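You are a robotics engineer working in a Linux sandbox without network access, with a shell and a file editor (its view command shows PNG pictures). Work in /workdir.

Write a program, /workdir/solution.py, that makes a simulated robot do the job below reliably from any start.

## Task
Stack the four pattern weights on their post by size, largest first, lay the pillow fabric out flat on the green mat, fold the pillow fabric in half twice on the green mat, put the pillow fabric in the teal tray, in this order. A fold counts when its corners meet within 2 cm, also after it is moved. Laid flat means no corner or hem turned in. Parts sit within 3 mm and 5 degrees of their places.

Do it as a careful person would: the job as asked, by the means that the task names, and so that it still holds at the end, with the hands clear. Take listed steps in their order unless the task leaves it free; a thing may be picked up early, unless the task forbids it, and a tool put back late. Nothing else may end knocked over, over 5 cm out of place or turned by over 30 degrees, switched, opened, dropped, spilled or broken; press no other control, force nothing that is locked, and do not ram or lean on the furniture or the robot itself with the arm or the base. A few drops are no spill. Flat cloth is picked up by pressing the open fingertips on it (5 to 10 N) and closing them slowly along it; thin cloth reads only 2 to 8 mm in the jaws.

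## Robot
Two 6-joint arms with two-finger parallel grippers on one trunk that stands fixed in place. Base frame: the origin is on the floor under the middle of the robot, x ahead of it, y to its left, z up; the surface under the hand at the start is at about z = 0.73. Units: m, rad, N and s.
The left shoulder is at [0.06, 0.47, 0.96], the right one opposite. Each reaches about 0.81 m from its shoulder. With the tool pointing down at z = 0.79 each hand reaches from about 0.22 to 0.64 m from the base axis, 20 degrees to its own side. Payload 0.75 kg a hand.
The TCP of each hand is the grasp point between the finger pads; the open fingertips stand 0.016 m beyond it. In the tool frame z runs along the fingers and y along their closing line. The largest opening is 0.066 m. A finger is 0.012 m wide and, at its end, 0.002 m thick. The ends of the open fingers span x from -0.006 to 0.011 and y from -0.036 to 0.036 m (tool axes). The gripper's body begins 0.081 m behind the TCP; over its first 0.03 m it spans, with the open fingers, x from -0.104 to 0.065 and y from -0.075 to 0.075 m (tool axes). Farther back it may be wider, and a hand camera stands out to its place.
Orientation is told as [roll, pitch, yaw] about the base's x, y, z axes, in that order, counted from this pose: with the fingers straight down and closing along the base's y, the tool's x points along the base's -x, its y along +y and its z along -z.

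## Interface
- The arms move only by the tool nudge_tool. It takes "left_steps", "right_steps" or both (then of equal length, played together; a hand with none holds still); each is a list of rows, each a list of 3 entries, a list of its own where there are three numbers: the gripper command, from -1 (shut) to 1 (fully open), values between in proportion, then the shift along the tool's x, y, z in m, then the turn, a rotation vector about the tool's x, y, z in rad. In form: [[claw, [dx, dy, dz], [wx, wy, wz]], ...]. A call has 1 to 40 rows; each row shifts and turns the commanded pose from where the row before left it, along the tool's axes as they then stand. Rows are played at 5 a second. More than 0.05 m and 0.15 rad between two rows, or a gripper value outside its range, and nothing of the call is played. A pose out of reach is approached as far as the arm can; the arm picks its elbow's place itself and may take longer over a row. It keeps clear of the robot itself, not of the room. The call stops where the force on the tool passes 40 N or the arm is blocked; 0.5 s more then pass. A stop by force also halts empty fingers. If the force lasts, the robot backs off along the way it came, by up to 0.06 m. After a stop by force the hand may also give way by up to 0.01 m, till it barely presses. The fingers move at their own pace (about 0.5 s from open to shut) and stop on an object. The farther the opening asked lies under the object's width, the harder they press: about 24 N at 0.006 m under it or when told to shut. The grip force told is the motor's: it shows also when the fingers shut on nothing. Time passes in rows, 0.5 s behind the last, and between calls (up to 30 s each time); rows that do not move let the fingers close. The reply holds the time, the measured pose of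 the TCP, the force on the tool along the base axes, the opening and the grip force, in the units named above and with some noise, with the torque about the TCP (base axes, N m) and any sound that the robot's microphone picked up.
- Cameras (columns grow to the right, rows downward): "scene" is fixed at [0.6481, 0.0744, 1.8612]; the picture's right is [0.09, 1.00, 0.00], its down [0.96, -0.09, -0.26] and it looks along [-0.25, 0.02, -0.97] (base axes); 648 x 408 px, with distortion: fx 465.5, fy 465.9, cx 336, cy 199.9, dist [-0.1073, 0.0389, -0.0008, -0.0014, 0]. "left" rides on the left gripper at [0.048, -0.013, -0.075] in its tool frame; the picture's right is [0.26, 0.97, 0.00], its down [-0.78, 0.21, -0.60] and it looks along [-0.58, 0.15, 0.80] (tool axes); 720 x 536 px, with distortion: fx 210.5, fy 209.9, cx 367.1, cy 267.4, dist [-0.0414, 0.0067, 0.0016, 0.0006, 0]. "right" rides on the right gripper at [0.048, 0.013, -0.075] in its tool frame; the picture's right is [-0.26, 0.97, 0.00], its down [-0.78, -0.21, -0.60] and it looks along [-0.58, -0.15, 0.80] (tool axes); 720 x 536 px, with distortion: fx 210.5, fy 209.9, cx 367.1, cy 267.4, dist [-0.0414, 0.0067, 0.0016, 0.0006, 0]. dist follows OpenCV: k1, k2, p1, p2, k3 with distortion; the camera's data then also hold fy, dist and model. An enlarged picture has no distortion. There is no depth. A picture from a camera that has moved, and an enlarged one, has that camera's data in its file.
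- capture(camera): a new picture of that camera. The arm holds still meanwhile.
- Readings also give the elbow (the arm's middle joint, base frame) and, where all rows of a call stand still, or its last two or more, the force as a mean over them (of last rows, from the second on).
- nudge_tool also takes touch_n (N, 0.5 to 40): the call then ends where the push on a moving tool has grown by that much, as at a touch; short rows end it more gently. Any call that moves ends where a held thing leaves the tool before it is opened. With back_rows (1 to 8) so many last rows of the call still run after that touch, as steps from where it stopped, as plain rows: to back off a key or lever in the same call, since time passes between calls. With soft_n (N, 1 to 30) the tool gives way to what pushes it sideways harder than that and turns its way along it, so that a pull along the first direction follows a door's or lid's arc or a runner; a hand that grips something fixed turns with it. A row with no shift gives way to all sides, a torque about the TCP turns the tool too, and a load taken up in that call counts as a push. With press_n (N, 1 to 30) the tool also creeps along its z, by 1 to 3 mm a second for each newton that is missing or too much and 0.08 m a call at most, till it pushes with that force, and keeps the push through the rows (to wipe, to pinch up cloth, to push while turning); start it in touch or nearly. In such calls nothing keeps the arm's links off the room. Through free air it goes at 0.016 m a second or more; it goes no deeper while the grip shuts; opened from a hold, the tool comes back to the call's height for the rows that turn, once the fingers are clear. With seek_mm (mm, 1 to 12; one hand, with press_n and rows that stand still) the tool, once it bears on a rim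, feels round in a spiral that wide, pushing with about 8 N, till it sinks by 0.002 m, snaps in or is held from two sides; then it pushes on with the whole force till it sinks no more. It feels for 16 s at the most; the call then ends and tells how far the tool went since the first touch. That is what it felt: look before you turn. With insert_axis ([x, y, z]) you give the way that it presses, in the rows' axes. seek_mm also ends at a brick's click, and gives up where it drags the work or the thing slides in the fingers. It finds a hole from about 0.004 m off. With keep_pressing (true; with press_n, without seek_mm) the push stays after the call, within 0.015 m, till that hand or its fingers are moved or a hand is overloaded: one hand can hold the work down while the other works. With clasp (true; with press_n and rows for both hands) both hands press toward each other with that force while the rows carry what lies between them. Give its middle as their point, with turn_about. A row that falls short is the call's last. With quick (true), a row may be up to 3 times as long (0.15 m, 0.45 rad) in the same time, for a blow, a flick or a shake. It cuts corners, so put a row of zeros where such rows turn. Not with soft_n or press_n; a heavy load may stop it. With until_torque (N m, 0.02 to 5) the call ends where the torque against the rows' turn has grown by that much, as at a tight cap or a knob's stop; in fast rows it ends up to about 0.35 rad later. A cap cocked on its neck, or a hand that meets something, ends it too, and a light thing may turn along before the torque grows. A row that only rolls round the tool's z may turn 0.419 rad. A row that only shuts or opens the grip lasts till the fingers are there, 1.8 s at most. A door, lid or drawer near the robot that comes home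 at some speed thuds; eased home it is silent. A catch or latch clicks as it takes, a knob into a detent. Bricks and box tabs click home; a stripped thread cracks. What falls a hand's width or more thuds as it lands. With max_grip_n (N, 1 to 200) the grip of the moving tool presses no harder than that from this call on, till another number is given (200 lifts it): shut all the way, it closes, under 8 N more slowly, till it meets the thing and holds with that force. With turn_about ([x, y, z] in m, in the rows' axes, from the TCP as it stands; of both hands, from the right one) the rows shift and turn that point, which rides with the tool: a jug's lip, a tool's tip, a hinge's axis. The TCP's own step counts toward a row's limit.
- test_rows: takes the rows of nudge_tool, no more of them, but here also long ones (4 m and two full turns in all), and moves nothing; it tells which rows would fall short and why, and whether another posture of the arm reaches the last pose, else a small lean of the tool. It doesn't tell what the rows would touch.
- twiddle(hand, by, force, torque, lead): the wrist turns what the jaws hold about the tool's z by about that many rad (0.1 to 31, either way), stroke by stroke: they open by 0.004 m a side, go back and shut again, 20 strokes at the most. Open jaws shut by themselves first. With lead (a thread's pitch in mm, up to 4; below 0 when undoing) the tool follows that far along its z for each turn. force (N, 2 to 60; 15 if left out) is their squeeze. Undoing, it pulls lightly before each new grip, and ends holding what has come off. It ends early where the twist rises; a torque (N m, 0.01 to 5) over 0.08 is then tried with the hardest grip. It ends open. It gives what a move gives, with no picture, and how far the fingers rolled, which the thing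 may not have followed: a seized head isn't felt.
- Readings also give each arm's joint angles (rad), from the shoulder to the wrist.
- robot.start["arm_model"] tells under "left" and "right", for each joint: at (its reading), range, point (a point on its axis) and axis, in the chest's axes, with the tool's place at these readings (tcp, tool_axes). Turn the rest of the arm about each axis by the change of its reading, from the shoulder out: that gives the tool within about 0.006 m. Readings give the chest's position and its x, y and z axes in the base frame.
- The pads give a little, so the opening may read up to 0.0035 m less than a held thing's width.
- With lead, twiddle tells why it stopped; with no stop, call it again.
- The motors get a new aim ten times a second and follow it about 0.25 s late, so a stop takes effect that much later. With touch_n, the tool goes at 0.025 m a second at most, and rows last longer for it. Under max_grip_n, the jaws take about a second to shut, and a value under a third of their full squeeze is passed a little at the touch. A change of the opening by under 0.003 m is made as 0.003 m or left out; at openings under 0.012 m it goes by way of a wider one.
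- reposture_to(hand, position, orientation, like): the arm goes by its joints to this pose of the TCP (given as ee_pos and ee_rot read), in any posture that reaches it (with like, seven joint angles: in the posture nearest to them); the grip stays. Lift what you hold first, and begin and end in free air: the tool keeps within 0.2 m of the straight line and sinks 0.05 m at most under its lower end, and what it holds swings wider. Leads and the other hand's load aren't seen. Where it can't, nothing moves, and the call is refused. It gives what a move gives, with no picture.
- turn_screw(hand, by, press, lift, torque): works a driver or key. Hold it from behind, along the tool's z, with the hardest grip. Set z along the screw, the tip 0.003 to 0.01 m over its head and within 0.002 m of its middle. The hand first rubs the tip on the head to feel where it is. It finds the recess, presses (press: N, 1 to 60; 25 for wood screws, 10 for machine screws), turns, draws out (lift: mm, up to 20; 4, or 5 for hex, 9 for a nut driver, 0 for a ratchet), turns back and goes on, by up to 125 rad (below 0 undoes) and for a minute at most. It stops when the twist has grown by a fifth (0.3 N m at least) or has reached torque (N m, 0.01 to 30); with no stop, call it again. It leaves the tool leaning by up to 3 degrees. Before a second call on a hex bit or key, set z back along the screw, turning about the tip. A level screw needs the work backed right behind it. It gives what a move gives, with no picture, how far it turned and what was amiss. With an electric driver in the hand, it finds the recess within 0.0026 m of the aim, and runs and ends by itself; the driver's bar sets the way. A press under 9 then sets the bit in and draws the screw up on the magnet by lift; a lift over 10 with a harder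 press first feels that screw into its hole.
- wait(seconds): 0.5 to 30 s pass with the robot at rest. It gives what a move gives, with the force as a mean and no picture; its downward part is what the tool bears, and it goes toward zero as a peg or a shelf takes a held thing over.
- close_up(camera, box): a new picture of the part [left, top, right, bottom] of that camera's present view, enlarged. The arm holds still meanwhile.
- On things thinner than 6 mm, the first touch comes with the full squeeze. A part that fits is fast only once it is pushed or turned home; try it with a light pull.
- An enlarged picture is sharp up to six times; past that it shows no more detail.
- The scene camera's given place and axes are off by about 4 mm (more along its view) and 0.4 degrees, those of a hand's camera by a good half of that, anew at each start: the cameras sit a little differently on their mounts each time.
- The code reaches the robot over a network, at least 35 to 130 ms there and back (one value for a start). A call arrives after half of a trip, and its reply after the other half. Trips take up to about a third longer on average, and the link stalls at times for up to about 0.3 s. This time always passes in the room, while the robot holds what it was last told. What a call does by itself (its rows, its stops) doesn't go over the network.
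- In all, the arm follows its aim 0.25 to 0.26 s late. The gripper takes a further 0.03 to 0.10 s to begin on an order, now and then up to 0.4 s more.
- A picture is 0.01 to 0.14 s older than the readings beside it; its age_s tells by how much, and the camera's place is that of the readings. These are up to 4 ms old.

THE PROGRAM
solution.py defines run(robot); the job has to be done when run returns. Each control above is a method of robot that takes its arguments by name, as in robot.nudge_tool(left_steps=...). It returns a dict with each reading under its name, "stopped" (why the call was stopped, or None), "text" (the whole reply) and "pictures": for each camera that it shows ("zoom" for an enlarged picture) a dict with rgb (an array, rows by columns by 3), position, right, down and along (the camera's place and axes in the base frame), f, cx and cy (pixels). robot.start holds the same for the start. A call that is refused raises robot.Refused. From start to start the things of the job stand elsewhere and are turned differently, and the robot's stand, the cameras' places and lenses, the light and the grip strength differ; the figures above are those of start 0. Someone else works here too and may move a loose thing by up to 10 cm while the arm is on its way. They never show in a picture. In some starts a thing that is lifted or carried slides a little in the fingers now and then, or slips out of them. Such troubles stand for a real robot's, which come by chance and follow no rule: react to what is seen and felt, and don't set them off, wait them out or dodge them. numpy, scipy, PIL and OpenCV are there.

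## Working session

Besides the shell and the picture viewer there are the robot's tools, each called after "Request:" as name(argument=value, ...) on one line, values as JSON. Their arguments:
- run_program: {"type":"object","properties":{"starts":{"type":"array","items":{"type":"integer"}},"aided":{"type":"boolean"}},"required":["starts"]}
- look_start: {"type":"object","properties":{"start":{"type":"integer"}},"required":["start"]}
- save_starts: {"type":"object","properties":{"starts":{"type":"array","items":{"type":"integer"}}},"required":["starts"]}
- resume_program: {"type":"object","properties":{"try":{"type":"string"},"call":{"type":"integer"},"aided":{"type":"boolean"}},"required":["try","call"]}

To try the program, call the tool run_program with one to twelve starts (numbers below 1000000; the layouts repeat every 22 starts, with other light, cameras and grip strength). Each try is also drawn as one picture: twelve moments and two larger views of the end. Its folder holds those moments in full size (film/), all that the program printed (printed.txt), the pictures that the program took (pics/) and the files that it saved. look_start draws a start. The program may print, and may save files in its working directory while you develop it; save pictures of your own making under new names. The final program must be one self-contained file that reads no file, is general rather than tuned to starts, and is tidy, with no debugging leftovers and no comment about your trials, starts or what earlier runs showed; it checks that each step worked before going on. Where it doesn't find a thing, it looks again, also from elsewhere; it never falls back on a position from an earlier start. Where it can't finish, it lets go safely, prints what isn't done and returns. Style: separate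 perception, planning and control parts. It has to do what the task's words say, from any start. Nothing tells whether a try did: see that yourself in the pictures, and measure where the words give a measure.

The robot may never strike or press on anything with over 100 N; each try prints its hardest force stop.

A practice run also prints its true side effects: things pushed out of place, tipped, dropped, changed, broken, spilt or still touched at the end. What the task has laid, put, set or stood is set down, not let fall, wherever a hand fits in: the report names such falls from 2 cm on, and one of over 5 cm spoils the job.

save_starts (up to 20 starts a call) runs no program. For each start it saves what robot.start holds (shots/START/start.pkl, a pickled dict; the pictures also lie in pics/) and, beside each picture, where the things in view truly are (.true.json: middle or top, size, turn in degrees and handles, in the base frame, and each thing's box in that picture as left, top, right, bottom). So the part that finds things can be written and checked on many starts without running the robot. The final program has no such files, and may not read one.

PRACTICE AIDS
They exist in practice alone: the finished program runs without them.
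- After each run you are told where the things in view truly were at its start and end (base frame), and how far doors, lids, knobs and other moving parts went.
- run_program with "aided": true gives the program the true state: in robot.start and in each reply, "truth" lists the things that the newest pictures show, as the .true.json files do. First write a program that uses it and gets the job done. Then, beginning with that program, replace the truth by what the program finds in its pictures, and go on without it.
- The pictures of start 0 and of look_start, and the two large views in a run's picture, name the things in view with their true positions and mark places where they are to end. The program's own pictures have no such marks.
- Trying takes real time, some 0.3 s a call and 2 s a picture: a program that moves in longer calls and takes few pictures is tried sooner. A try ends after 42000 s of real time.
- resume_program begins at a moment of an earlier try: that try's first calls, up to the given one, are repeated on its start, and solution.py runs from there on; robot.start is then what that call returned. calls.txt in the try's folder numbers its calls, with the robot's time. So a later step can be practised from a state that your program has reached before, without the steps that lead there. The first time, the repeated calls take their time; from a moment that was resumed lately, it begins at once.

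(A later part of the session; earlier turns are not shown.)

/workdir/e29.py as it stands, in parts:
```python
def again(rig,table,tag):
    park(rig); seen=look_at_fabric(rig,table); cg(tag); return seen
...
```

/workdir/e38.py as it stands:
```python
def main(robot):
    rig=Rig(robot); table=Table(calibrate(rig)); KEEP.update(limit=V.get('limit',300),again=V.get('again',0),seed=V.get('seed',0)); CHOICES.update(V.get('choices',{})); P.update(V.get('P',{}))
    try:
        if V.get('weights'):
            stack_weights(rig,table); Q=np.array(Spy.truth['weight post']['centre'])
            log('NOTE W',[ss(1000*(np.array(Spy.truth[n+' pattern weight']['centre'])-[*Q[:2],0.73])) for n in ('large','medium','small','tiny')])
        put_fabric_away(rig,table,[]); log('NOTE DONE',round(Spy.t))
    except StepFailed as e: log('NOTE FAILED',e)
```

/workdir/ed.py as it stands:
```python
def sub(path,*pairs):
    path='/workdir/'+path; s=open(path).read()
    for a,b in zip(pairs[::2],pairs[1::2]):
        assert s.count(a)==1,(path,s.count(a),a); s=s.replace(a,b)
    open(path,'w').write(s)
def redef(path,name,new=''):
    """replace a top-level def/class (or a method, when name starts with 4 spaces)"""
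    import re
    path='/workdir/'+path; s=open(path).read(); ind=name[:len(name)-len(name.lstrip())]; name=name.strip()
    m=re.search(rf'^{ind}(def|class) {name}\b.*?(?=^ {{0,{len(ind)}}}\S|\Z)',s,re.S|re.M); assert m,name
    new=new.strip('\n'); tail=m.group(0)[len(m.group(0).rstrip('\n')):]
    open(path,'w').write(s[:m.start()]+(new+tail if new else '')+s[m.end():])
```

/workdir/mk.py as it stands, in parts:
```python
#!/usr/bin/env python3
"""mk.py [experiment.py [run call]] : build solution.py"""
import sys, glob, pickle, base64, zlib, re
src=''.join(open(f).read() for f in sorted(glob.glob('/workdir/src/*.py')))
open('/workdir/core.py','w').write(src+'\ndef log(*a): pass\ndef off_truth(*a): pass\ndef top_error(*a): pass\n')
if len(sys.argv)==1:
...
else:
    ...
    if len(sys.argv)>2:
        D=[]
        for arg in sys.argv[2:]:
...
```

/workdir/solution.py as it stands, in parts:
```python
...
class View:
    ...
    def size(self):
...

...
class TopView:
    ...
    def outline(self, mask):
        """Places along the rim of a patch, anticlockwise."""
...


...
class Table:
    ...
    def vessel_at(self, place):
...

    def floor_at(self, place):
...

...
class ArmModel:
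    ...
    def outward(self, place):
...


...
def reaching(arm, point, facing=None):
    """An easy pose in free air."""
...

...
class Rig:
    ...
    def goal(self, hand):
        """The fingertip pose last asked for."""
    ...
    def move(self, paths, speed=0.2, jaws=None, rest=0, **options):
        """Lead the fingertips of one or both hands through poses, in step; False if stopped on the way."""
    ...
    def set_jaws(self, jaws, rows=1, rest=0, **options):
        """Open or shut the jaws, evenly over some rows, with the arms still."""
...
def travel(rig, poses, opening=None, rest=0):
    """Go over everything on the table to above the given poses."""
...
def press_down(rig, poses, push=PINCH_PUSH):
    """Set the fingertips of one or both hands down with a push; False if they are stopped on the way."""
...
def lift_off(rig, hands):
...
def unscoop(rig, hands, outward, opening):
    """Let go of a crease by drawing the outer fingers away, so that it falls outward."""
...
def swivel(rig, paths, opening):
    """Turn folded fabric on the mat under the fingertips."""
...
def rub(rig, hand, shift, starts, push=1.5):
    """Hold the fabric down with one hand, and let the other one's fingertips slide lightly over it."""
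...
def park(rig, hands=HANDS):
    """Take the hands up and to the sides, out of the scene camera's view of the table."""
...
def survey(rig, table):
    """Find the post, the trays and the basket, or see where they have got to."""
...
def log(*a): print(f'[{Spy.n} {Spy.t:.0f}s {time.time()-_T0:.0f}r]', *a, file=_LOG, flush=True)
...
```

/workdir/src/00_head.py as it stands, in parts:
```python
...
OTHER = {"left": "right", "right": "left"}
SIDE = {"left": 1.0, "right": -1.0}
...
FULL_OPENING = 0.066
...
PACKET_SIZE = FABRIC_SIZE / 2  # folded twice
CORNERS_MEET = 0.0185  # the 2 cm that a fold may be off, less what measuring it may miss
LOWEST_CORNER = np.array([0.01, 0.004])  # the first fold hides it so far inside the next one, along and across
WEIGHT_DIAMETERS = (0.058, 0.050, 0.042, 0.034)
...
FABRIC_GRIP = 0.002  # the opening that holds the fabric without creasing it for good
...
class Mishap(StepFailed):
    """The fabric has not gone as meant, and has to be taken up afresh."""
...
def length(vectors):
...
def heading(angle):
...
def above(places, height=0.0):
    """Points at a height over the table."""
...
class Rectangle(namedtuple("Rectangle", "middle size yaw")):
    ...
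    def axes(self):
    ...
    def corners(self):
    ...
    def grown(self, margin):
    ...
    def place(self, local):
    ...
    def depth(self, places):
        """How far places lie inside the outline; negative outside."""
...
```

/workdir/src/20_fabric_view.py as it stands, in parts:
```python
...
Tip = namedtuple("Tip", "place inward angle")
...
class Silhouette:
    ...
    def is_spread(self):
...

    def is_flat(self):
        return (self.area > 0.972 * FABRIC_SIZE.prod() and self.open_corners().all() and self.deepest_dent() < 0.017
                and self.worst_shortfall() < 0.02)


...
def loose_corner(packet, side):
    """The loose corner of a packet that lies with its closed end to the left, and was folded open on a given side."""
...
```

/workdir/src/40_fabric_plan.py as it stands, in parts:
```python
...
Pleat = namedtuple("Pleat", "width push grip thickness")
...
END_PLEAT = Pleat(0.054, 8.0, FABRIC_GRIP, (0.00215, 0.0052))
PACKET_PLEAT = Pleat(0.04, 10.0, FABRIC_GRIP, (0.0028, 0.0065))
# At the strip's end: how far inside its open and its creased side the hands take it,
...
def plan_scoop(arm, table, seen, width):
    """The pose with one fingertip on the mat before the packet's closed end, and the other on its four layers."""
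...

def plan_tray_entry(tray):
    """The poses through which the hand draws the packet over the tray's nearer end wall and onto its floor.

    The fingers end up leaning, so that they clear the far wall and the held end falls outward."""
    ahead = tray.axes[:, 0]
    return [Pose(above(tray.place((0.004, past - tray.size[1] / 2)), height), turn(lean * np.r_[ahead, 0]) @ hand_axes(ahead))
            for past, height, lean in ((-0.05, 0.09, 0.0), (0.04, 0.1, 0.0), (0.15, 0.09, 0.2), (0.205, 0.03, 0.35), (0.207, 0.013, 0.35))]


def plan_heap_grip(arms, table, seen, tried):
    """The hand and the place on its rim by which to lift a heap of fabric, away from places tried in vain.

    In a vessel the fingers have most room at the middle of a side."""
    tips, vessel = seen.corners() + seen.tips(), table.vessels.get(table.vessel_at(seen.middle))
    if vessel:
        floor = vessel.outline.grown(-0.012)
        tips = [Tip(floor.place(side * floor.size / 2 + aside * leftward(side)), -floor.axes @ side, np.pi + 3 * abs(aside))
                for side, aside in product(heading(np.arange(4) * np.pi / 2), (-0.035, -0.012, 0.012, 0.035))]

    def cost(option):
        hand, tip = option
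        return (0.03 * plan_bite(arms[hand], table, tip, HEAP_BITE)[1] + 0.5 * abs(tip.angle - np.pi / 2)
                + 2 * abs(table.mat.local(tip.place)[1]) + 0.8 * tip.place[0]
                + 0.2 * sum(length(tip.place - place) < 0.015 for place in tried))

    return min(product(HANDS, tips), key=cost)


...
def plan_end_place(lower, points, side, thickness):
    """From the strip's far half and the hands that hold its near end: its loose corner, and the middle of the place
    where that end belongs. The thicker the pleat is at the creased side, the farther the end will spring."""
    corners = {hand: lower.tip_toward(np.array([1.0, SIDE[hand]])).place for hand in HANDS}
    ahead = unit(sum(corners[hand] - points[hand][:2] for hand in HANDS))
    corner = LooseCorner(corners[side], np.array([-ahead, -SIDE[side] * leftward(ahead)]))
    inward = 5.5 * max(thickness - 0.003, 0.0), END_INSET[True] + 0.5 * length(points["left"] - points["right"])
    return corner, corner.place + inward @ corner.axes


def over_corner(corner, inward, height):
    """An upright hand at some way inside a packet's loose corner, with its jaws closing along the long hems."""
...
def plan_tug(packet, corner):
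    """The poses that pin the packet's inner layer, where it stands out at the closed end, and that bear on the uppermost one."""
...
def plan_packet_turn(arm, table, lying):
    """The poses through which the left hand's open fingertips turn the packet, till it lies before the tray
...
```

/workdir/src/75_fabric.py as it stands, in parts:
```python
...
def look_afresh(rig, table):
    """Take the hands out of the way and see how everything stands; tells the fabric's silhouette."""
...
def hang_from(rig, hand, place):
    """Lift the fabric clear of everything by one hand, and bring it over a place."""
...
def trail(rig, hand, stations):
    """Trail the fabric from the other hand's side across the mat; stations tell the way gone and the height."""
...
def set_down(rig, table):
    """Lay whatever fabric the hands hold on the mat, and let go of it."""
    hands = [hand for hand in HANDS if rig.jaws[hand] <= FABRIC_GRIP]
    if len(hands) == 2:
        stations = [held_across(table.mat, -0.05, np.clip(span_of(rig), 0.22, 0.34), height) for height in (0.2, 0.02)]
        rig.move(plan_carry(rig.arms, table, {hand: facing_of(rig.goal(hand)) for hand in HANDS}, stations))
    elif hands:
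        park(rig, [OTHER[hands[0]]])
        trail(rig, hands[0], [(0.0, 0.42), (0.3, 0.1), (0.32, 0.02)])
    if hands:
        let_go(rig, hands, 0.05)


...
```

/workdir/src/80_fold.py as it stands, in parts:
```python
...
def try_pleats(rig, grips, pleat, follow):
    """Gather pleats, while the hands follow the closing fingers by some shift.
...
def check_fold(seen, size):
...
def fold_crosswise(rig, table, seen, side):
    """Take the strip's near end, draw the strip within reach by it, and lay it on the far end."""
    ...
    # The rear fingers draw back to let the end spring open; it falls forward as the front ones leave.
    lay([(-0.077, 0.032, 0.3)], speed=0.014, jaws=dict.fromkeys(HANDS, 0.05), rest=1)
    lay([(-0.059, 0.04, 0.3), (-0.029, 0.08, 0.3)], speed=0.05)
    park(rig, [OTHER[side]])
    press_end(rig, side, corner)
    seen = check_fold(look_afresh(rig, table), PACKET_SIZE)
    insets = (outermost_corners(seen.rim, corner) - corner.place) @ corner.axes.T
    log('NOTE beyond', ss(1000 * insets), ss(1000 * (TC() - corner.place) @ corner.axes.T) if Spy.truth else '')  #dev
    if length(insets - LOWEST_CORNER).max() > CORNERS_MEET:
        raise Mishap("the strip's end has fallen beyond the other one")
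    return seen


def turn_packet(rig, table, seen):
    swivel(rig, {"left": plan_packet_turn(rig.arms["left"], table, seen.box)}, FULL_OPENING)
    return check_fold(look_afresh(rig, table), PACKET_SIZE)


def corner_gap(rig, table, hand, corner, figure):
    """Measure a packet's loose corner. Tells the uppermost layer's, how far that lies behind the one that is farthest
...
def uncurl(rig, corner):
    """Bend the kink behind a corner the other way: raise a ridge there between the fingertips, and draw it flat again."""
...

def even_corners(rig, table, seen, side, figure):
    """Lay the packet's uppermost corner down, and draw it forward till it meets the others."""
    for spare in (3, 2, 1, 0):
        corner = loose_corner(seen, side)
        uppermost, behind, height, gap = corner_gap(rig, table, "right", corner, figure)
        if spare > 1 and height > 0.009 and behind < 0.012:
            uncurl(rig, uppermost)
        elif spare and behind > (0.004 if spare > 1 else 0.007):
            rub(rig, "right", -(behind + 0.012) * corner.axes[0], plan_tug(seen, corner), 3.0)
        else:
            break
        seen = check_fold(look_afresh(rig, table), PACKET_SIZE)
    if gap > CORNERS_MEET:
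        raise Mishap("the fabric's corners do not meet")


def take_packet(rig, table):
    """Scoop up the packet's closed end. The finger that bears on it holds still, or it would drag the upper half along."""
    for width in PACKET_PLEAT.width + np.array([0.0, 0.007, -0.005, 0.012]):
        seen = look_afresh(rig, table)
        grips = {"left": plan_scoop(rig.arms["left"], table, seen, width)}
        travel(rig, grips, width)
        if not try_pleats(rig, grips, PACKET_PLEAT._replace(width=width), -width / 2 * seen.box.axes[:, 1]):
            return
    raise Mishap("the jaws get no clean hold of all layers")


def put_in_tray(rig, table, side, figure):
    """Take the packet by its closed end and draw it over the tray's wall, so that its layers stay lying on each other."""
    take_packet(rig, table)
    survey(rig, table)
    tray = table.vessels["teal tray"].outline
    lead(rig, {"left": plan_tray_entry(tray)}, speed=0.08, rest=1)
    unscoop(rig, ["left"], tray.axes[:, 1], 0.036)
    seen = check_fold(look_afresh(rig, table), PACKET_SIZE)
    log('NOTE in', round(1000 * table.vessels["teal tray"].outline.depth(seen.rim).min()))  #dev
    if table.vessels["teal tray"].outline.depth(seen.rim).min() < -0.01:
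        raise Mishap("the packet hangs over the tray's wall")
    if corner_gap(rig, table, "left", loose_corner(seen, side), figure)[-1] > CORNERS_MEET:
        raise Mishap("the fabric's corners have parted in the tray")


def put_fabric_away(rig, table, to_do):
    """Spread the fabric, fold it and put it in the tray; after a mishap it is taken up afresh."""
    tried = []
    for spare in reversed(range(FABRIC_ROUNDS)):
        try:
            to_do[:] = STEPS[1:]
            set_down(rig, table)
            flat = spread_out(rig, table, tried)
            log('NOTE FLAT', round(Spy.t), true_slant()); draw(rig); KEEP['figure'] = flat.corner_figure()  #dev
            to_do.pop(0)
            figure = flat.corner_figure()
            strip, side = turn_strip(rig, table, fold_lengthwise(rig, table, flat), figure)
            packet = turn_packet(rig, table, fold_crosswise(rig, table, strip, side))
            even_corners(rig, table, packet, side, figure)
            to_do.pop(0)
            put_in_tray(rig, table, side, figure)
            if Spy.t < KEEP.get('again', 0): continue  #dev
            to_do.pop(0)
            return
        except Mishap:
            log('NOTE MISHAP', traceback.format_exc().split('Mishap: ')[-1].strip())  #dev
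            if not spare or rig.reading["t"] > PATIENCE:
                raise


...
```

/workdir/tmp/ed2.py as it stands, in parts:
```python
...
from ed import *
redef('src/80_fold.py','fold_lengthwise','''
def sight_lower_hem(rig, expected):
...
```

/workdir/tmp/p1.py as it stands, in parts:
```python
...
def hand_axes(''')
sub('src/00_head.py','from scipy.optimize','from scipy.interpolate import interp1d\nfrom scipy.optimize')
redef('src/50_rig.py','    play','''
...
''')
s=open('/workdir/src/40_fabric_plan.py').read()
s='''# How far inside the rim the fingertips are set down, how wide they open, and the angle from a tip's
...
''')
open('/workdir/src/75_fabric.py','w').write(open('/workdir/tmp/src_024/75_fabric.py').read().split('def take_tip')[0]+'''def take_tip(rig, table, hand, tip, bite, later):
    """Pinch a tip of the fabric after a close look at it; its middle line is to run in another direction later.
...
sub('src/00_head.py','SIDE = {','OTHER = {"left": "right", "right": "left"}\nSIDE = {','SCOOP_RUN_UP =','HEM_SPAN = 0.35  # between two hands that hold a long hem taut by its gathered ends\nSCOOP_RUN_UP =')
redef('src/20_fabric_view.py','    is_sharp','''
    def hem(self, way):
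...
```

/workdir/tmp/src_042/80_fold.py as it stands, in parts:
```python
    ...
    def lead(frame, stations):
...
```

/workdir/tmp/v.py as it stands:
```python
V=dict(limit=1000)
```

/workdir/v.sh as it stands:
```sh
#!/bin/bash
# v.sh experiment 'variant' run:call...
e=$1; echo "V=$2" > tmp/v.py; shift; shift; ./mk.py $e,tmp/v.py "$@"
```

```bash
cd /workdir && cp -r src tmp/src_150 && cat > tmp/ed1.py <<'E'
import sys; sys.path.insert(0,'/workdir')
from ed import *
F='src/75_fabric.py'; G='src/80_fold.py'; P='src/40_fabric_plan.py'
redef(F,'trail','')
sub(F,'''        park(rig, [OTHER[hands[0]]])
        trail(rig, hands[0], [(0.0, 0.42), (0.3, 0.1), (0.32, 0.02)])
''','''        hand, = hands
        park(rig, [OTHER[hand]])
        hang_from(rig, hand, np.array([0.42, -0.15 * SIDE[hand]]))
        stations = [above(rig.goal(hand).point, 0.42)]
        stations += [above(table.mat.place((-0.05, SIDE[hand] * way)), height) for way, height in ((0.1, 0.1), (0.12, 0.02))]
        rig.move({hand: [reaching(rig.arms[hand], point) for point in stations]})
''')
sub(P,'''    In a vessel the fingers have most room at the middle of a side."""
    tips, vessel = seen.corners() + seen.tips(), table.vessels.get(table.vessel_at(seen.middle))
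    if vessel:
        floor = vessel.outline.grown(-0.012)
''','''    In the basket the fingers have most room at the middle of a side. Fabric that lies folded is taken well inside
    its rim, where the fingertips meet the uppermost layer alone."""
    tips = seen.corners() + seen.tips()
    if table.vessel_at(seen.middle) == "basket":
        floor = table.vessels["basket"].outline.grown(-0.012)
''','''                for side, aside in product(heading(np.arange(4) * np.pi / 2), (-0.035, -0.012, 0.012, 0.035))]
''','''                for side, aside in product(heading(np.arange(4) * np.pi / 2), (-0.035, -0.012, 0.012, 0.035))]
    elif seen.is_folded():
        tips = [Tip(seen.middle - 0.04 * inward, inward, np.pi / 2) for inward in heading(np.arange(8) * np.pi / 4)]
''','inward = 5.5 * max(','inward = 2.5 * max(',
'PACKET_PLEAT = Pleat(0.04, 10.0, FABRIC_GRIP, (0.0028, 0.0065))','PACKET_PLEAT = Pleat(0.04, 10.0, FABRIC_GRIP, (0.0028, 0.0048))',
'def plan_tray_entry(tray):','def plan_tray_entry(tray, side):',
'''    The fingers end up leaning, so that they clear the far wall and the held end falls outward."""''',
'''    Its open side, which is given, keeps away from the side wall. The fingers end up leaning, so that they clear
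    the far wall and the held end falls outward."""''',
'tray.place((0.004, past','tray.place((-0.01 * SIDE[side], past')
sub('src/20_fabric_view.py','''    def is_flat(self):''','''    def is_folded(self):
        return not self.is_spread() and self.area > 0.82 * self.box.size.prod()

    def is_flat(self):''')
sub('src/00_head.py','LOWEST_CORNER = np.array([0.01, 0.004])','LOWEST_CORNER = np.array([0.008, 0.005])')
sub(G,'''    if length(insets - LOWEST_CORNER).max() > CORNERS_MEET:
''','''    if length(np.minimum(insets - LOWEST_CORNER, 0)).max() > CORNERS_MEET + 0.001:
''')
redef(G,'uncurl','''def uncurl(rig, table, hand, corner):
    """Bend the kink behind a corner the other way: raise a ridge there between the fingertips, and draw it flat again."""
    pose = over_corner(corner, (0.024, 0.008), table.floor_at(corner.place + 0.05 * corner.axes.sum(0)) + 0.004)
    if travel(rig, {hand: pose}, 0.04) and press_down(rig, {hand: pose}, 6.0):
        for opening in (0.019, 0.043):
            rig.set_jaws({hand: opening}, rows=4)
    lift_off(rig, [hand])
''')
redef(G,'even_corners','''def even_corners(rig, table, side, figure):
    """Draw the packet's uppermost corner forward and lay it down, till it meets the others; tells the silhouette."""
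    tugs = uncurls = 0
    while True:
        seen = check_fold(look_afresh(rig, table), PACKET_SIZE)
        corner = loose_corner(seen, side)
        uppermost, behind, height, gap = corner_gap(rig, table, "right", corner, figure)
        if tugs < 3 and behind > 0.004 + 0.003 * tugs:
            tugs += 1
            rub(rig, "right", -(behind + 0.012) * corner.axes[0], plan_tug(seen, corner), 3.0)
        elif uncurls < (2 if height > 0.009 else 1):
            uncurls += 1
            uncurl(rig, table, "right", uppermost)
        elif gap > CORNERS_MEET:
            raise Mishap("the fabric's corners do not meet")
        else:
            return seen
''')
redef(G,'take_packet','''def take_packet(rig, table, seen, side, figure):
    """Scoop up the packet's closed end. The finger that bears on it holds still, or it would drag the upper half along."""
    for width in PACKET_PLEAT.width + np.array([0.0, 0.007, -0.005, 0.012]):
        grips = {"left": plan_scoop(rig.arms["left"], table, seen, width)}
        travel(rig, grips, width)
        if not try_pleats(rig, grips, PACKET_PLEAT._replace(width=width), -width / 2 * seen.box.axes[:, 1]):
            return
        seen = even_corners(rig, table, side, figure)
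    raise Mishap("the jaws get no clean hold of all layers")
''')
redef(G,'put_in_tray','''def put_in_tray(rig, table):
    pass
''')
sub(G,'''def put_in_tray(rig, table):
    pass
''','''def put_in_tray(rig, table, side):
    """Draw the held packet over the tray's wall, so that its layers stay lying on each other."""
    survey(rig, table)
    tray = table.vessels["teal tray"].outline
    lead(rig, {"left": plan_tray_entry(tray, side)}, speed=0.08, rest=1)
    unscoop(rig, ["left"], tray.axes[:, 1], 0.036)


def settle_in_tray(rig, table, side, figure):
    """See that the packet lies within the tray with its corners together; a corner that stands up is laid down."""
    for spare in (2, 1, 0):
        seen = check_fold(look_afresh(rig, table), PACKET_SIZE)
        log('NOTE in', round(1000 * table.vessels["teal tray"].outline.depth(seen.rim).min()))  #dev
        if table.vessels["teal tray"].outline.depth(seen.rim).min() < -0.01:
            raise Mishap("the packet hangs over the tray's wall")
        uppermost, behind, _, gap = corner_gap(rig, table, "left", loose_corner(seen, side), figure)
        if gap < CORNERS_MEET - 0.002 * spare:
            return
        if not spare or behind > 0.025:
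            raise Mishap("the fabric's corners have parted in the tray")
        uncurl(rig, table, "left", uppermost)
''','''    swivel(rig, {"left": plan_packet_turn(rig.arms["left"], table, seen.box)}, FULL_OPENING)
    return check_fold(look_afresh(rig, table), PACKET_SIZE)
''','''    swivel(rig, {"left": plan_packet_turn(rig.arms["left"], table, seen.box)}, FULL_OPENING)
''','''            packet = turn_packet(rig, table, fold_crosswise(rig, table, strip, side))
            even_corners(rig, table, packet, side, figure)
            to_do.pop(0)
            put_in_tray(rig, table, side, figure)
''','''            turn_packet(rig, table, fold_crosswise(rig, table, strip, side))
            packet = even_corners(rig, table, side, figure)
            to_do.pop(0)
            take_packet(rig, table, packet, side, figure)
            put_in_tray(rig, table, side)
            settle_in_tray(rig, table, side, figure)
''')
E
python3 tmp/ed1.py && ./mk.py && python3 tmp/undef.py solution.py | grep -v "unused local"; grep -n "^def set_down" -B6 -A20 src/75_fabric.py; cat e74.py; R=0.36 python3 tmp/t3.py 150 3 640 48:208-208 56:197-197 51:344-344
```

```text
unused globals ['run']
unused methods []
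45-    arm, start = rig.arms[hand], rig.goal(hand)
46-    rig.move({hand: [reaching(arm, np.maximum(start.point, above(start.point, 0.15)), facing_of(start)),
47-                     reaching(arm, above(arm.within(start.point, 0.58), 0.56)),
48-                     reaching(arm, above(arm.within(place, 0.7), 0.55))]}, speed=0.24, rest=2)
49-
50-
51:def set_down(rig, table):
52-    """Lay whatever fabric the hands hold on the mat, and let go of it."""
53-    hands = [hand for hand in HANDS if rig.jaws[hand] <= FABRIC_GRIP]
54-    if len(hands) == 2:
55-        stations = [held_across(table.mat, -0.05, np.clip(span_of(rig), 0.22, 0.34), height) for height in (0.2, 0.02)]
56-        rig.move(plan_carry(rig.arms, table, {hand: facing_of(rig.goal(hand)) for hand in HANDS}, stations))
57-    elif hands:
58-        hand, = hands
59-        park(rig, [OTHER[hand]])
60-        hang_from(rig, hand, np.array([0.42, -0.15 * SIDE[hand]]))
61-        stations = [above(rig.goal(hand).point, 0.42)]
62-        stations += [above(table.mat.place((-0.05, SIDE[hand] * way)), height) for way, height in ((0.1, 0.1), (0.12, 0.02))]
63-        rig.move({hand: [reaching(rig.arms[hand], point) for point in stations]})
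64-    if hands:
65-        let_go(rig, hands, 0.05)
66-
67-
68-def hold_out(rig, table, spot, grips, way, stations):
69-    """Carry the held edge of the fabric through stations, as it is to be laid down going ahead (1) or back (-1)."""
70-    ahead, across = spot.axes.T
71-    facings = {hand: heading(bearing(-way * ahead - SIDE[hand] * across) + grips[hand].skew) for hand in HANDS}
def s1(rig,table,seen): seen,KEEP['side']=turn_strip(rig,table,seen,FIG); return seen
STAGES=[fold_lengthwise,s1,lambda r,t,s:fold_crosswise(r,t,s,KEEP['side']),turn_packet,lambda r,t,s:even_corners(r,t,s,KEEP['side'],FIG),lambda r,t,s:put_in_tray(r,t,KEEP['side'],FIG)]
def main(robot):
    rig,table=resumed(robot); P.update(V.get('P',{})); log('NOTE',str(V).replace("'",'').replace(' ','')); seen=look_afresh(rig,table); KEEP.update({'side':'right',**V.get('keep',{})})
    for k in range(V.get('from',0),V.get('to',6)):
        seen=STAGES[k](rig,table,seen); log('NOTE at',Spy.n)
```

View /workdir/tmp/a.png

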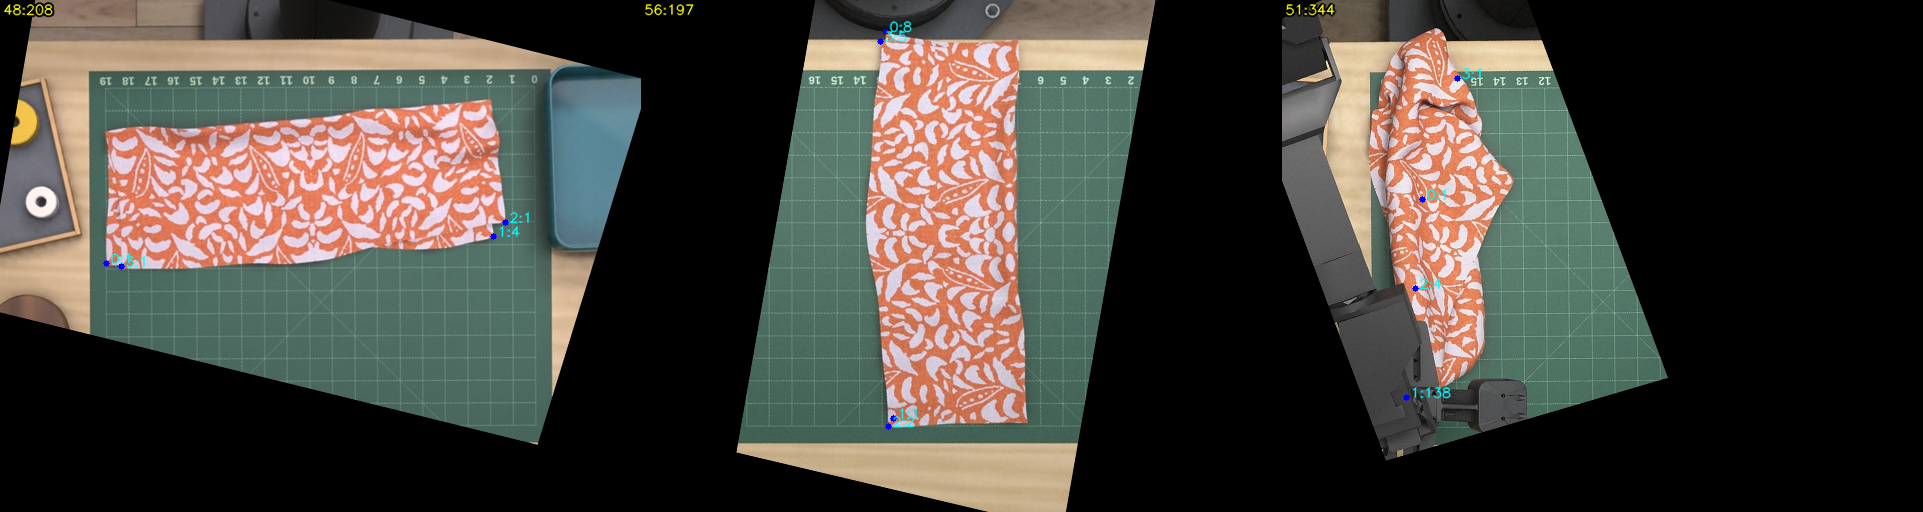

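```bash
cd /workdir && ./v.sh e38.py 'dict(limit=1450)' && python3 tmp/undef.py solution.py | grep undefined
```

```text
undefined STATE in restore
undefined FIRST_FOLD in swing_test
```

Request:
run_program(starts=[57,58,59,60,61,62,63,64,65,66,67,68], aided=true)

```text
start 57: the program ran to its end; ended at 1484 s after 1014 calls; force stops 0; side effects: none; picture: runs/151_start57/film.png
truly, at the start (base frame, m): weight post middle [0.573, -0.384, 0.772], turned 38.0 degrees; large pattern weight middle [0.407, -0.437, 0.744], turned -86.0 degrees; medium pattern weight middle [0.309, -0.376, 0.744], turned -86.0 degrees; small pattern weight middle [0.315, -0.454, 0.744], turned -86.0 degrees; tiny pattern weight middle [0.401, -0.36, 0.744], turned -86.0 degrees; pillow fabric middle [0.607, 0.377, 0.753], its own corners [[0.681, 0.476, 0.745], [0.508, 0.459, 0.739], [0.518, 0.285, 0.739], [0.719, 0.307, 0.747]], 27% lying open; green mat top [0.475, -0.025, 0.73], turned 90.0 degrees; fabric tray top [0.356, 0.369, 0.734], turned -91.0 degrees; teal tray middle [0.356, 0.369, 0.75], turned -91.0 degrees; pattern weight tray middle [0.358, -0.41, 0.736], turned -86.0 degrees
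truly, at the end (base frame, m): weight post middle [0.573, -0.384, 0.772], turned 38.0 degrees; large pattern weight middle [0.407, -0.437, 0.744], turned -86.0 degrees; medium pattern weight middle [0.309, -0.376, 0.744], turned -86.0 degrees; small pattern weight middle [0.315, -0.454, 0.744], turned -86.0 degrees; tiny pattern weight middle [0.401, -0.36, 0.744], turned -86.0 degrees; pillow fabric middle [0.439, -0.035, 0.741], its own corners [[0.315, -0.177, 0.731], [0.406, 0.009, 0.731], [0.405, 0.126, 0.743], [0.42, -0.055, 0.731]], 28% lying open; green mat top [0.475, -0.025, 0.73], turned 90.0 degrees; fabric tray top [0.356, 0.369, 0.734], turned -91.0 degrees; teal tray middle [0.356, 0.369, 0.75], turned -91.0 degrees; pattern weight tray middle [0.358, -0.41, 0.736], turned -86.0 degrees

start 58: the program ran to its end; ended at 1457 s after 929 calls; force stops 1, the hardest at 40 N; side effects: none; picture: runs/151_start58/film.png
truly, at the start (base frame, m): weight post middle [0.539, -0.326, 0.772], turned -24.0 degrees; large pattern weight middle [0.376, -0.44, 0.744], turned -41.0 degrees; medium pattern weight middle [0.298, -0.362, 0.744], turned -91.0 degrees; small pattern weight middle [0.296, -0.44, 0.744], turned -91.0 degrees; tiny pattern weight middle [0.367, -0.345, 0.744], turned 179.0 degrees; pillow fabric middle [0.627, 0.394, 0.753], its own corners [[0.733, 0.456, 0.745], [0.567, 0.507, 0.739], [0.509, 0.343, 0.739], [0.703, 0.286, 0.747]], 28% lying open; green mat top [0.475, -0.025, 0.73], turned 90.0 degrees; fabric tray top [0.37, 0.39, 0.734], turned -90.0 degrees; pattern weight tray middle [0.343, -0.401, 0.736], turned -91.0 degrees; teal tray middle [0.37, 0.39, 0.75], turned -90.0 degrees
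truly, at the end (base frame, m): weight post middle [0.539, -0.326, 0.772], turned -24.0 degrees; large pattern weight middle [0.376, -0.44, 0.744], turned -41.0 degrees; medium pattern weight middle [0.298, -0.362, 0.744], turned -91.0 degrees; small pattern weight middle [0.296, -0.44, 0.744], turned -91.0 degrees; tiny pattern weight middle [0.367, -0.345, 0.744], turned 179.0 degrees; pillow fabric middle [0.365, 0.048, 0.735], its own corners [[0.478, 0.097, 0.739], [0.476, 0.096, 0.731], [0.486, 0.099, 0.731], [0.482, 0.095, 0.732]], 28% lying open; green mat top [0.475, -0.025, 0.73], turned 90.0 degrees; fabric tray top [0.37, 0.39, 0.734], turned -90.0 degrees; teal tray middle [0.37, 0.39, 0.75], turned -90.0 degrees; pattern weight tray middle [0.343, -0.401, 0.736], turned -91.0 degrees

start 59: the program ran to its end; ended at 1502 s after 1059 calls; force stops 0; side effects: none; picture: runs/151_start59/film.png
truly, at the start (base frame, m): weight post middle [0.581, -0.327, 0.772], turned 149.0 degrees; large pattern weight middle [0.412, -0.375, 0.744], turned -90.0 degrees; medium pattern weight middle [0.319, -0.307, 0.744], turned -90.0 degrees; small pattern weight middle [0.319, -0.385, 0.744], turned -90.0 degrees; tiny pattern weight middle [0.433, -0.287, 0.744], turned -94.0 degrees; pillow fabric middle [0.671, 0.465, 0.753], its own corners [[0.732, 0.571, 0.745], [0.563, 0.534, 0.739], [0.593, 0.362, 0.739], [0.79, 0.408, 0.747]], 27% lying open; green mat top [0.475, 0.025, 0.73], turned 90.0 degrees; fabric tray top [0.386, 0.445, 0.734], turned -93.0 degrees; pattern weight tray middle [0.365, -0.345, 0.736], turned -90.0 degrees
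truly, at the end (base frame, m): weight post middle [0.581, -0.327, 0.772], turned 149.0 degrees; large pattern weight middle [0.412, -0.375, 0.744], turned -90.0 degrees; medium pattern weight middle [0.319, -0.307, 0.744], turned -90.0 degrees; small pattern weight middle [0.319, -0.385, 0.744], turned -90.0 degrees; tiny pattern weight middle [0.433, -0.287, 0.744], turned -94.0 degrees; pillow fabric middle [0.473, 0.071, 0.735], its own corners [[0.574, 0.134, 0.743], [0.587, 0.123, 0.731], [0.599, 0.122, 0.732], [0.58, 0.138, 0.733]], 28% lying open; green mat top [0.475, 0.025, 0.73], turned 90.0 degrees; fabric tray top [0.386, 0.445, 0.734], turned -93.0 degrees; pattern weight tray middle [0.365, -0.345, 0.736], turned -90.0 degrees; teal tray middle [0.386, 0.445, 0.75], turned -93.0 degrees

start 60: the program ran to its end; ended at 1459 s after 1053 calls; force stops 5, the hardest at 52 N; side effects: pillow fabric is still touched; picture: runs/151_start60/film.png
truly, at the start (base frame, m): weight post middle [0.544, -0.306, 0.772], turned 114.0 degrees; large pattern weight middle [0.413, -0.441, 0.744], turned -95.0 degrees; medium pattern weight middle [0.327, -0.365, 0.744], turned -95.0 degrees; small pattern weight middle [0.32, -0.443, 0.744], turned -95.0 degrees; tiny pattern weight middle [0.398, -0.353, 0.744], turned 51.0 degrees; pillow fabric middle [0.684, 0.364, 0.753], its own corners [[0.747, 0.47, 0.745], [0.577, 0.434, 0.739], [0.606, 0.262, 0.739], [0.803, 0.306, 0.747]], 27% lying open; green mat top [0.475, -0.025, 0.73], turned 90.0 degrees; fabric tray top [0.37, 0.356, 0.734], turned -90.0 degrees; pattern weight tray middle [0.369, -0.407, 0.736], turned -95.0 degrees; teal tray middle [0.37, 0.356, 0.75], turned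 -90.0 degrees
truly, at the end (base frame, m): weight post middle [0.544, -0.306, 0.772], turned 114.0 degrees; large pattern weight middle [0.413, -0.441, 0.744], turned -95.0 degrees; medium pattern weight middle [0.327, -0.365, 0.744], turned -95.0 degrees; small pattern weight middle [0.32, -0.443, 0.744], turned -95.0 degrees; tiny pattern weight middle [0.398, -0.353, 0.744], turned 51.0 degrees; pillow fabric middle [0.442, -0.057, 0.743], its own corners [[0.409, -0.197, 0.731], [0.51, 0.005, 0.733], [0.488, 0.167, 0.731], [0.455, -0.212, 0.756]], 27% lying open; green mat top [0.475, -0.025, 0.73], turned 90.0 degrees; fabric tray top [0.371, 0.362, 0.734], turned -90.0 degrees; teal tray middle [0.371, 0.362, 0.75], turned -90.0 degrees; remnant basket middle [0.685, 0.362, 0.76], turned -79.0 degrees; pattern weight tray middle [0.369, -0.407, 0.736], turned -95.0 degrees

start 61: the program ran to its end; ended at 1473 s after 957 calls; force stops 1, the hardest at 40 N; side effects: none; picture: runs/151_start61/film.png
truly, at the start (base frame, m): weight post middle [0.508, -0.39, 0.772], turned -176.0 degrees; large pattern weight middle [0.38, -0.424, 0.744], turned -101.0 degrees; medium pattern weight middle [0.302, -0.36, 0.744], turned -94.0 degrees; small pattern weight middle [0.297, -0.438, 0.744], turned -94.0 degrees; tiny pattern weight middle [0.396, -0.358, 0.744], turned -94.0 degrees; pillow fabric middle [0.654, 0.332, 0.753], its own corners [[0.769, 0.375, 0.745], [0.615, 0.454, 0.739], [0.529, 0.303, 0.739], [0.71, 0.212, 0.747]], 27% lying open; green mat top [0.475, -0.025, 0.73], turned 90.0 degrees; fabric tray top [0.365, 0.375, 0.734], turned -93.0 degrees; pattern weight tray middle [0.346, -0.401, 0.736], turned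 -94.0 degrees; teal tray middle [0.365, 0.375, 0.75], turned -93.0 degrees
truly, at the end (base frame, m): weight post middle [0.508, -0.39, 0.772], turned -176.0 degrees; large pattern weight middle [0.38, -0.424, 0.744], turned -101.0 degrees; medium pattern weight middle [0.302, -0.36, 0.744], turned -94.0 degrees; small pattern weight middle [0.297, -0.438, 0.744], turned -94.0 degrees; tiny pattern weight middle [0.396, -0.358, 0.744], turned -94.0 degrees; pillow fabric middle [0.426, -0.048, 0.734], its own corners [[0.581, -0.27, 0.731], [0.543, 0.144, 0.745], [0.294, 0.179, 0.731], [0.282, -0.252, 0.731]], 85% lying open; green mat top [0.475, -0.025, 0.73], turned 90.0 degrees; fabric tray top [0.365, 0.375, 0.734], turned -93.0 degrees; teal tray middle [0.365, 0.375, 0.75], turned -93.0 degrees; pattern weight tray middle [0.346, -0.401, 0.736], turned -94.0 degrees

start 62: the program ran to its end; ended at 1534 s after 1032 calls; force stops 1, the hardest at 40 N; side effects: none; picture: runs/151_start62/film.png
truly, at the start (base frame, m): weight post middle [0.583, -0.378, 0.772], turned -35.0 degrees; large pattern weight middle [0.452, -0.415, 0.744], turned -93.0 degrees; medium pattern weight middle [0.366, -0.35, 0.744], turned 42.0 degrees; small pattern weight middle [0.359, -0.421, 0.744], turned -93.0 degrees; tiny pattern weight middle [0.456, -0.338, 0.744], turned -93.0 degrees; pillow fabric middle [0.634, 0.409, 0.753], its own corners [[0.729, 0.487, 0.745], [0.557, 0.511, 0.739], [0.525, 0.34, 0.739], [0.726, 0.314, 0.747]], 27% lying open; green mat top [0.475, -0.025, 0.73], turned 90.0 degrees; fabric tray top [0.378, 0.379, 0.734], turned -94.0 degrees; teal tray middle [0.378, 0.379, 0.75], turned -94.0 degrees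; pattern weight tray middle [0.407, -0.383, 0.736], turned -93.0 degrees
truly, at the end (base frame, m): weight post middle [0.583, -0.378, 0.772], turned -35.0 degrees; large pattern weight middle [0.452, -0.415, 0.744], turned -93.0 degrees; medium pattern weight middle [0.366, -0.35, 0.744], turned 42.0 degrees; small pattern weight middle [0.359, -0.421, 0.744], turned -93.0 degrees; tiny pattern weight middle [0.456, -0.338, 0.744], turned -93.0 degrees; pillow fabric middle [0.442, -0.065, 0.733], its own corners [[0.313, 0.172, 0.733], [0.286, -0.21, 0.752], [0.566, -0.207, 0.734], [0.606, 0.1, 0.731]], 86% lying open; green mat top [0.475, -0.025, 0.73], turned 90.0 degrees; fabric tray top [0.378, 0.379, 0.734], turned -94.0 degrees; teal tray middle [0.378, 0.379, 0.75], turned -94.0 degrees; pattern weight tray middle [0.407, -0.383, 0.736], turned -93.0 degrees; remnant basket middle [0.634, 0.406, 0.76], turned -99.0 degrees

start 63: the program ran to its end; ended at 625 s after 439 calls; force stops 1, the hardest at 47 N; side effects: pillow fabric is still touched; picture: runs/151_start63/film.png
truly, at the start (base frame, m): weight post middle [0.54, -0.35, 0.772], turned 62.0 degrees; large pattern weight middle [0.392, -0.431, 0.744], turned -99.0 degrees; medium pattern weight middle [0.311, -0.349, 0.744], turned -99.0 degrees; small pattern weight middle [0.299, -0.426, 0.744], turned -99.0 degrees; tiny pattern weight middle [0.418, -0.368, 0.744], turned -69.0 degrees; pillow fabric middle [0.664, 0.326, 0.753], its own corners [[0.75, 0.415, 0.745], [0.577, 0.42, 0.739], [0.564, 0.246, 0.739], [0.766, 0.242, 0.747]], 27% lying open; green mat top [0.475, -0.025, 0.73], turned 90.0 degrees; fabric tray top [0.358, 0.355, 0.734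], turned -89.0 degrees; pattern weight tray middle [0.351, -0.394, 0.736], turned -99.0 degrees; teal tray middle [0.358, 0.355, 0.75], turned -89.0 degrees
truly, at the end (base frame, m): weight post middle [0.54, -0.35, 0.772], turned 62.0 degrees; large pattern weight middle [0.392, -0.431, 0.744], turned -99.0 degrees; medium pattern weight middle [0.311, -0.349, 0.744], turned -99.0 degrees; small pattern weight middle [0.299, -0.426, 0.744], turned -99.0 degrees; tiny pattern weight middle [0.418, -0.368, 0.744], turned -69.0 degrees; pillow fabric middle [0.465, 0.007, 0.733], its own corners [[0.692, -0.032, 0.737], [0.29, -0.097, 0.731], [0.284, -0.098, 0.731], [0.683, -0.037, 0.731]], 50% lying open; green mat top [0.475, -0.025, 0.73], turned 90.0 degrees; fabric tray top [0.358, 0.355, 0.734], turned -89.0 degrees; teal tray middle [0.358, 0.355, 0.75], turned -89.0 degrees; pattern weight tray middle [0.351, -0.394, 0.736], turned -99.0 degrees

start 64: the program ran to its end; ended at 1501 s after 1034 calls; force stops 0; side effects: none; picture: runs/151_start64/film.png
truly, at the start (base frame, m): weight post middle [0.549, -0.414, 0.772], turned -23.0 degrees; large pattern weight middle [0.388, -0.441, 0.744], turned -93.0 degrees; medium pattern weight middle [0.299, -0.368, 0.744], turned -93.0 degrees; small pattern weight middle [0.295, -0.446, 0.744], turned -93.0 degrees; tiny pattern weight middle [0.365, -0.366, 0.744], turned 6.0 degrees; pillow fabric middle [0.628, 0.343, 0.753], its own corners [[0.723, 0.421, 0.745], [0.551, 0.445, 0.739], [0.519, 0.274, 0.739], [0.72, 0.247, 0.747]], 28% lying open; green mat top [0.475, -0.025, 0.73], turned 90.0 degrees; fabric tray top [0.377, 0.359, 0.734], turned -86.0 degrees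; pattern weight tray middle [0.343, -0.409, 0.736], turned -93.0 degrees; teal tray middle [0.377, 0.359, 0.75], turned -86.0 degrees
truly, at the end (base frame, m): weight post middle [0.549, -0.414, 0.772], turned -23.0 degrees; large pattern weight middle [0.388, -0.441, 0.744], turned -93.0 degrees; medium pattern weight middle [0.299, -0.368, 0.744], turned -93.0 degrees; small pattern weight middle [0.295, -0.446, 0.744], turned -93.0 degrees; tiny pattern weight middle [0.365, -0.366, 0.744], turned 6.0 degrees; pillow fabric middle [0.474, 0.039, 0.734], its own corners [[0.558, 0.126, 0.739], [0.579, 0.111, 0.731], [0.591, 0.119, 0.732], [0.562, 0.124, 0.731]], 29% lying open; green mat top [0.475, -0.025, 0.73], turned 90.0 degrees; fabric tray top [0.377, 0.359, 0.734], turned -86.0 degrees; teal tray middle [0.377, 0.359, 0.75], turned -86.0 degrees; pattern weight tray middle [0.343, -0.409, 0.736], turned -93.0 degrees

start 65: the program ran to its end; ended at 1571 s after 1109 calls; force stops 0; side effects: none; picture: runs/151_start65/film.png
truly, at the start (base frame, m): weight post middle [0.556, -0.243, 0.772], turned 134.0 degrees; large pattern weight middle [0.404, -0.331, 0.744], turned -93.0 degrees; medium pattern weight middle [0.315, -0.258, 0.744], turned -93.0 degrees; small pattern weight middle [0.317, -0.325, 0.744], turned 107.0 degrees; tiny pattern weight middle [0.377, -0.255, 0.744], turned -66.0 degrees; pillow fabric middle [0.693, 0.452, 0.753], its own corners [[0.734, 0.569, 0.745], [0.575, 0.5, 0.739], [0.636, 0.337, 0.739], [0.822, 0.419, 0.747]], 27% lying open; green mat top [0.475, 0.075, 0.73], turned 90.0 degrees; fabric tray top [0.389, 0.5, 0.734], turned -90.0 degrees; pattern weight tray middle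 [0.359, -0.299, 0.736], turned -93.0 degrees; teal tray middle [0.389, 0.5, 0.75], turned -90.0 degrees
truly, at the end (base frame, m): weight post middle [0.556, -0.243, 0.772], turned 134.0 degrees; large pattern weight middle [0.404, -0.331, 0.744], turned -93.0 degrees; medium pattern weight middle [0.315, -0.258, 0.744], turned -93.0 degrees; small pattern weight middle [0.317, -0.325, 0.744], turned 107.0 degrees; tiny pattern weight middle [0.377, -0.255, 0.744], turned -66.0 degrees; pillow fabric middle [0.419, 0.021, 0.735], its own corners [[0.544, 0.064, 0.731], [0.534, 0.067, 0.732], [0.508, 0.075, 0.756], [0.514, 0.057, 0.734]], 27% lying open; green mat top [0.475, 0.075, 0.73], turned 90.0 degrees; fabric tray top [0.389, 0.5, 0.734], turned -90.0 degrees; pattern weight tray middle [0.359, -0.299, 0.736], turned -93.0 degrees; teal tray middle [0.389, 0.5, 0.75], turned -90.0 degrees

start 66: the program ran to its end; ended at 1475 s after 979 calls; force stops 0; side effects: none; picture: runs/151_start66/film.png
truly, at the start (base frame, m): weight post middle [0.554, -0.252, 0.772], turned 93.0 degrees; large pattern weight middle [0.424, -0.294, 0.744], turned -69.0 degrees; medium pattern weight middle [0.313, -0.263, 0.744], turned -69.0 degrees; small pattern weight middle [0.332, -0.328, 0.744], turned -79.0 degrees; tiny pattern weight middle [0.396, -0.222, 0.744], turned -69.0 degrees; pillow fabric middle [0.685, 0.479, 0.753], its own corners [[0.739, 0.59, 0.745], [0.573, 0.54, 0.739], [0.615, 0.371, 0.739], [0.809, 0.431, 0.747]], 27% lying open; green mat top [0.475, 0.075, 0.73], turned 90.0 degrees; fabric tray top [0.39, 0.48, 0.734], turned -93.0 degrees; pattern weight tray middle [0.369, -0.283, 0.736], turned -69.0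 degrees; teal tray middle [0.39, 0.48, 0.75], turned -93.0 degrees
truly, at the end (base frame, m): weight post middle [0.554, -0.252, 0.772], turned 93.0 degrees; large pattern weight middle [0.424, -0.294, 0.744], turned -69.0 degrees; medium pattern weight middle [0.313, -0.263, 0.744], turned -69.0 degrees; small pattern weight middle [0.332, -0.328, 0.744], turned -79.0 degrees; tiny pattern weight middle [0.396, -0.222, 0.744], turned -69.0 degrees; pillow fabric middle [0.497, 0.076, 0.735], its own corners [[0.63, 0.058, 0.731], [0.617, 0.066, 0.739], [0.607, 0.078, 0.738], [0.626, 0.065, 0.731]], 28% lying open; green mat top [0.475, 0.075, 0.73], turned 90.0 degrees; fabric tray top [0.39, 0.48, 0.734], turned -93.0 degrees; pattern weight tray middle [0.369, -0.283, 0.736], turned -69.0 degrees; teal tray middle [0.39, 0.48, 0.75], turned -93.0 degrees

start 67: the program ran to its end; ended at 1555 s after 1029 calls; force stops 0; side effects: none; picture: runs/151_start67/film.png
truly, at the start (base frame, m): weight post middle [0.565, -0.33, 0.772], turned -36.0 degrees; large pattern weight middle [0.406, -0.416, 0.744], turned -94.0 degrees; medium pattern weight middle [0.318, -0.342, 0.744], turned -94.0 degrees; small pattern weight middle [0.331, -0.428, 0.744], turned -92.0 degrees; tiny pattern weight middle [0.412, -0.34, 0.744], turned -94.0 degrees; pillow fabric middle [0.647, 0.384, 0.753], its own corners [[0.762, 0.43, 0.745], [0.605, 0.505, 0.739], [0.523, 0.352, 0.739], [0.706, 0.266, 0.747]], 28% lying open; green mat top [0.475, -0.025, 0.73], turned 90.0 degrees; fabric tray top [0.37, 0.328, 0.734], turned -85.0 degrees; teal tray middle [0.37, 0.328, 0.75], turned -85.0 degrees; pattern weight tray middle [0.362, -0.383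, 0.736], turned -94.0 degrees
truly, at the end (base frame, m): weight post middle [0.565, -0.33, 0.772], turned -36.0 degrees; large pattern weight middle [0.406, -0.416, 0.744], turned -94.0 degrees; medium pattern weight middle [0.318, -0.342, 0.744], turned -94.0 degrees; small pattern weight middle [0.331, -0.428, 0.744], turned -92.0 degrees; tiny pattern weight middle [0.412, -0.34, 0.744], turned -94.0 degrees; pillow fabric middle [0.423, -0.054, 0.732], its own corners [[0.59, -0.265, 0.731], [0.567, 0.168, 0.735], [0.26, 0.151, 0.736], [0.286, -0.277, 0.737]], 97% lying open; green mat top [0.475, -0.025, 0.73], turned 90.0 degrees; fabric tray top [0.37, 0.328, 0.734], turned -85.0 degrees; teal tray middle [0.37, 0.328, 0.75], turned -85.0 degrees; pattern weight tray middle [0.362, -0.383, 0.736], turned -94.0 degrees

start 68: the program ran to its end; ended at 1485 s after 992 calls; force stops 0; side effects: none; picture: runs/151_start68/film.png
truly, at the start (base frame, m): weight post middle [0.533, -0.404, 0.772], turned 109.0 degrees; large pattern weight middle [0.398, -0.451, 0.744], turned -98.0 degrees; medium pattern weight middle [0.315, -0.371, 0.744], turned -98.0 degrees; small pattern weight middle [0.305, -0.449, 0.744], turned -98.0 degrees; tiny pattern weight middle [0.409, -0.375, 0.744], turned -98.0 degrees; pillow fabric middle [0.696, 0.342, 0.753], its own corners [[0.748, 0.454, 0.745], [0.583, 0.402, 0.739], [0.628, 0.234, 0.739], [0.82, 0.296, 0.747]], 27% lying open; green mat top [0.475, -0.025, 0.73], turned 90.0 degrees; fabric tray top [0.383, 0.321, 0.734], turned -81.0 degrees; teal tray middle [0.383, 0.321, 0.75], turned -81.0 degrees; pattern weight tray middle [0.356, -0.415, 0.736], turned -98.0 degrees
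truly, at the end (base frame, m): weight post middle [0.533, -0.404, 0.772], turned 109.0 degrees; large pattern weight middle [0.398, -0.451, 0.744], turned -98.0 degrees; medium pattern weight middle [0.315, -0.371, 0.744], turned -98.0 degrees; small pattern weight middle [0.305, -0.449, 0.744], turned -98.0 degrees; tiny pattern weight middle [0.409, -0.375, 0.744], turned -98.0 degrees; pillow fabric middle [0.521, -0.029, 0.732], its own corners [[0.679, -0.253, 0.732], [0.659, 0.157, 0.749], [0.384, 0.188, 0.744], [0.368, -0.243, 0.732]], 97% lying open; green mat top [0.475, -0.025, 0.73], turned 90.0 degrees; fabric tray top [0.383, 0.321, 0.734], turned -81.0 degrees; teal tray middle [0.383, 0.321, 0.75], turned -81.0 degrees; pattern weight tray middle [0.356, -0.415, 0.736], turned -98.0 degrees
```

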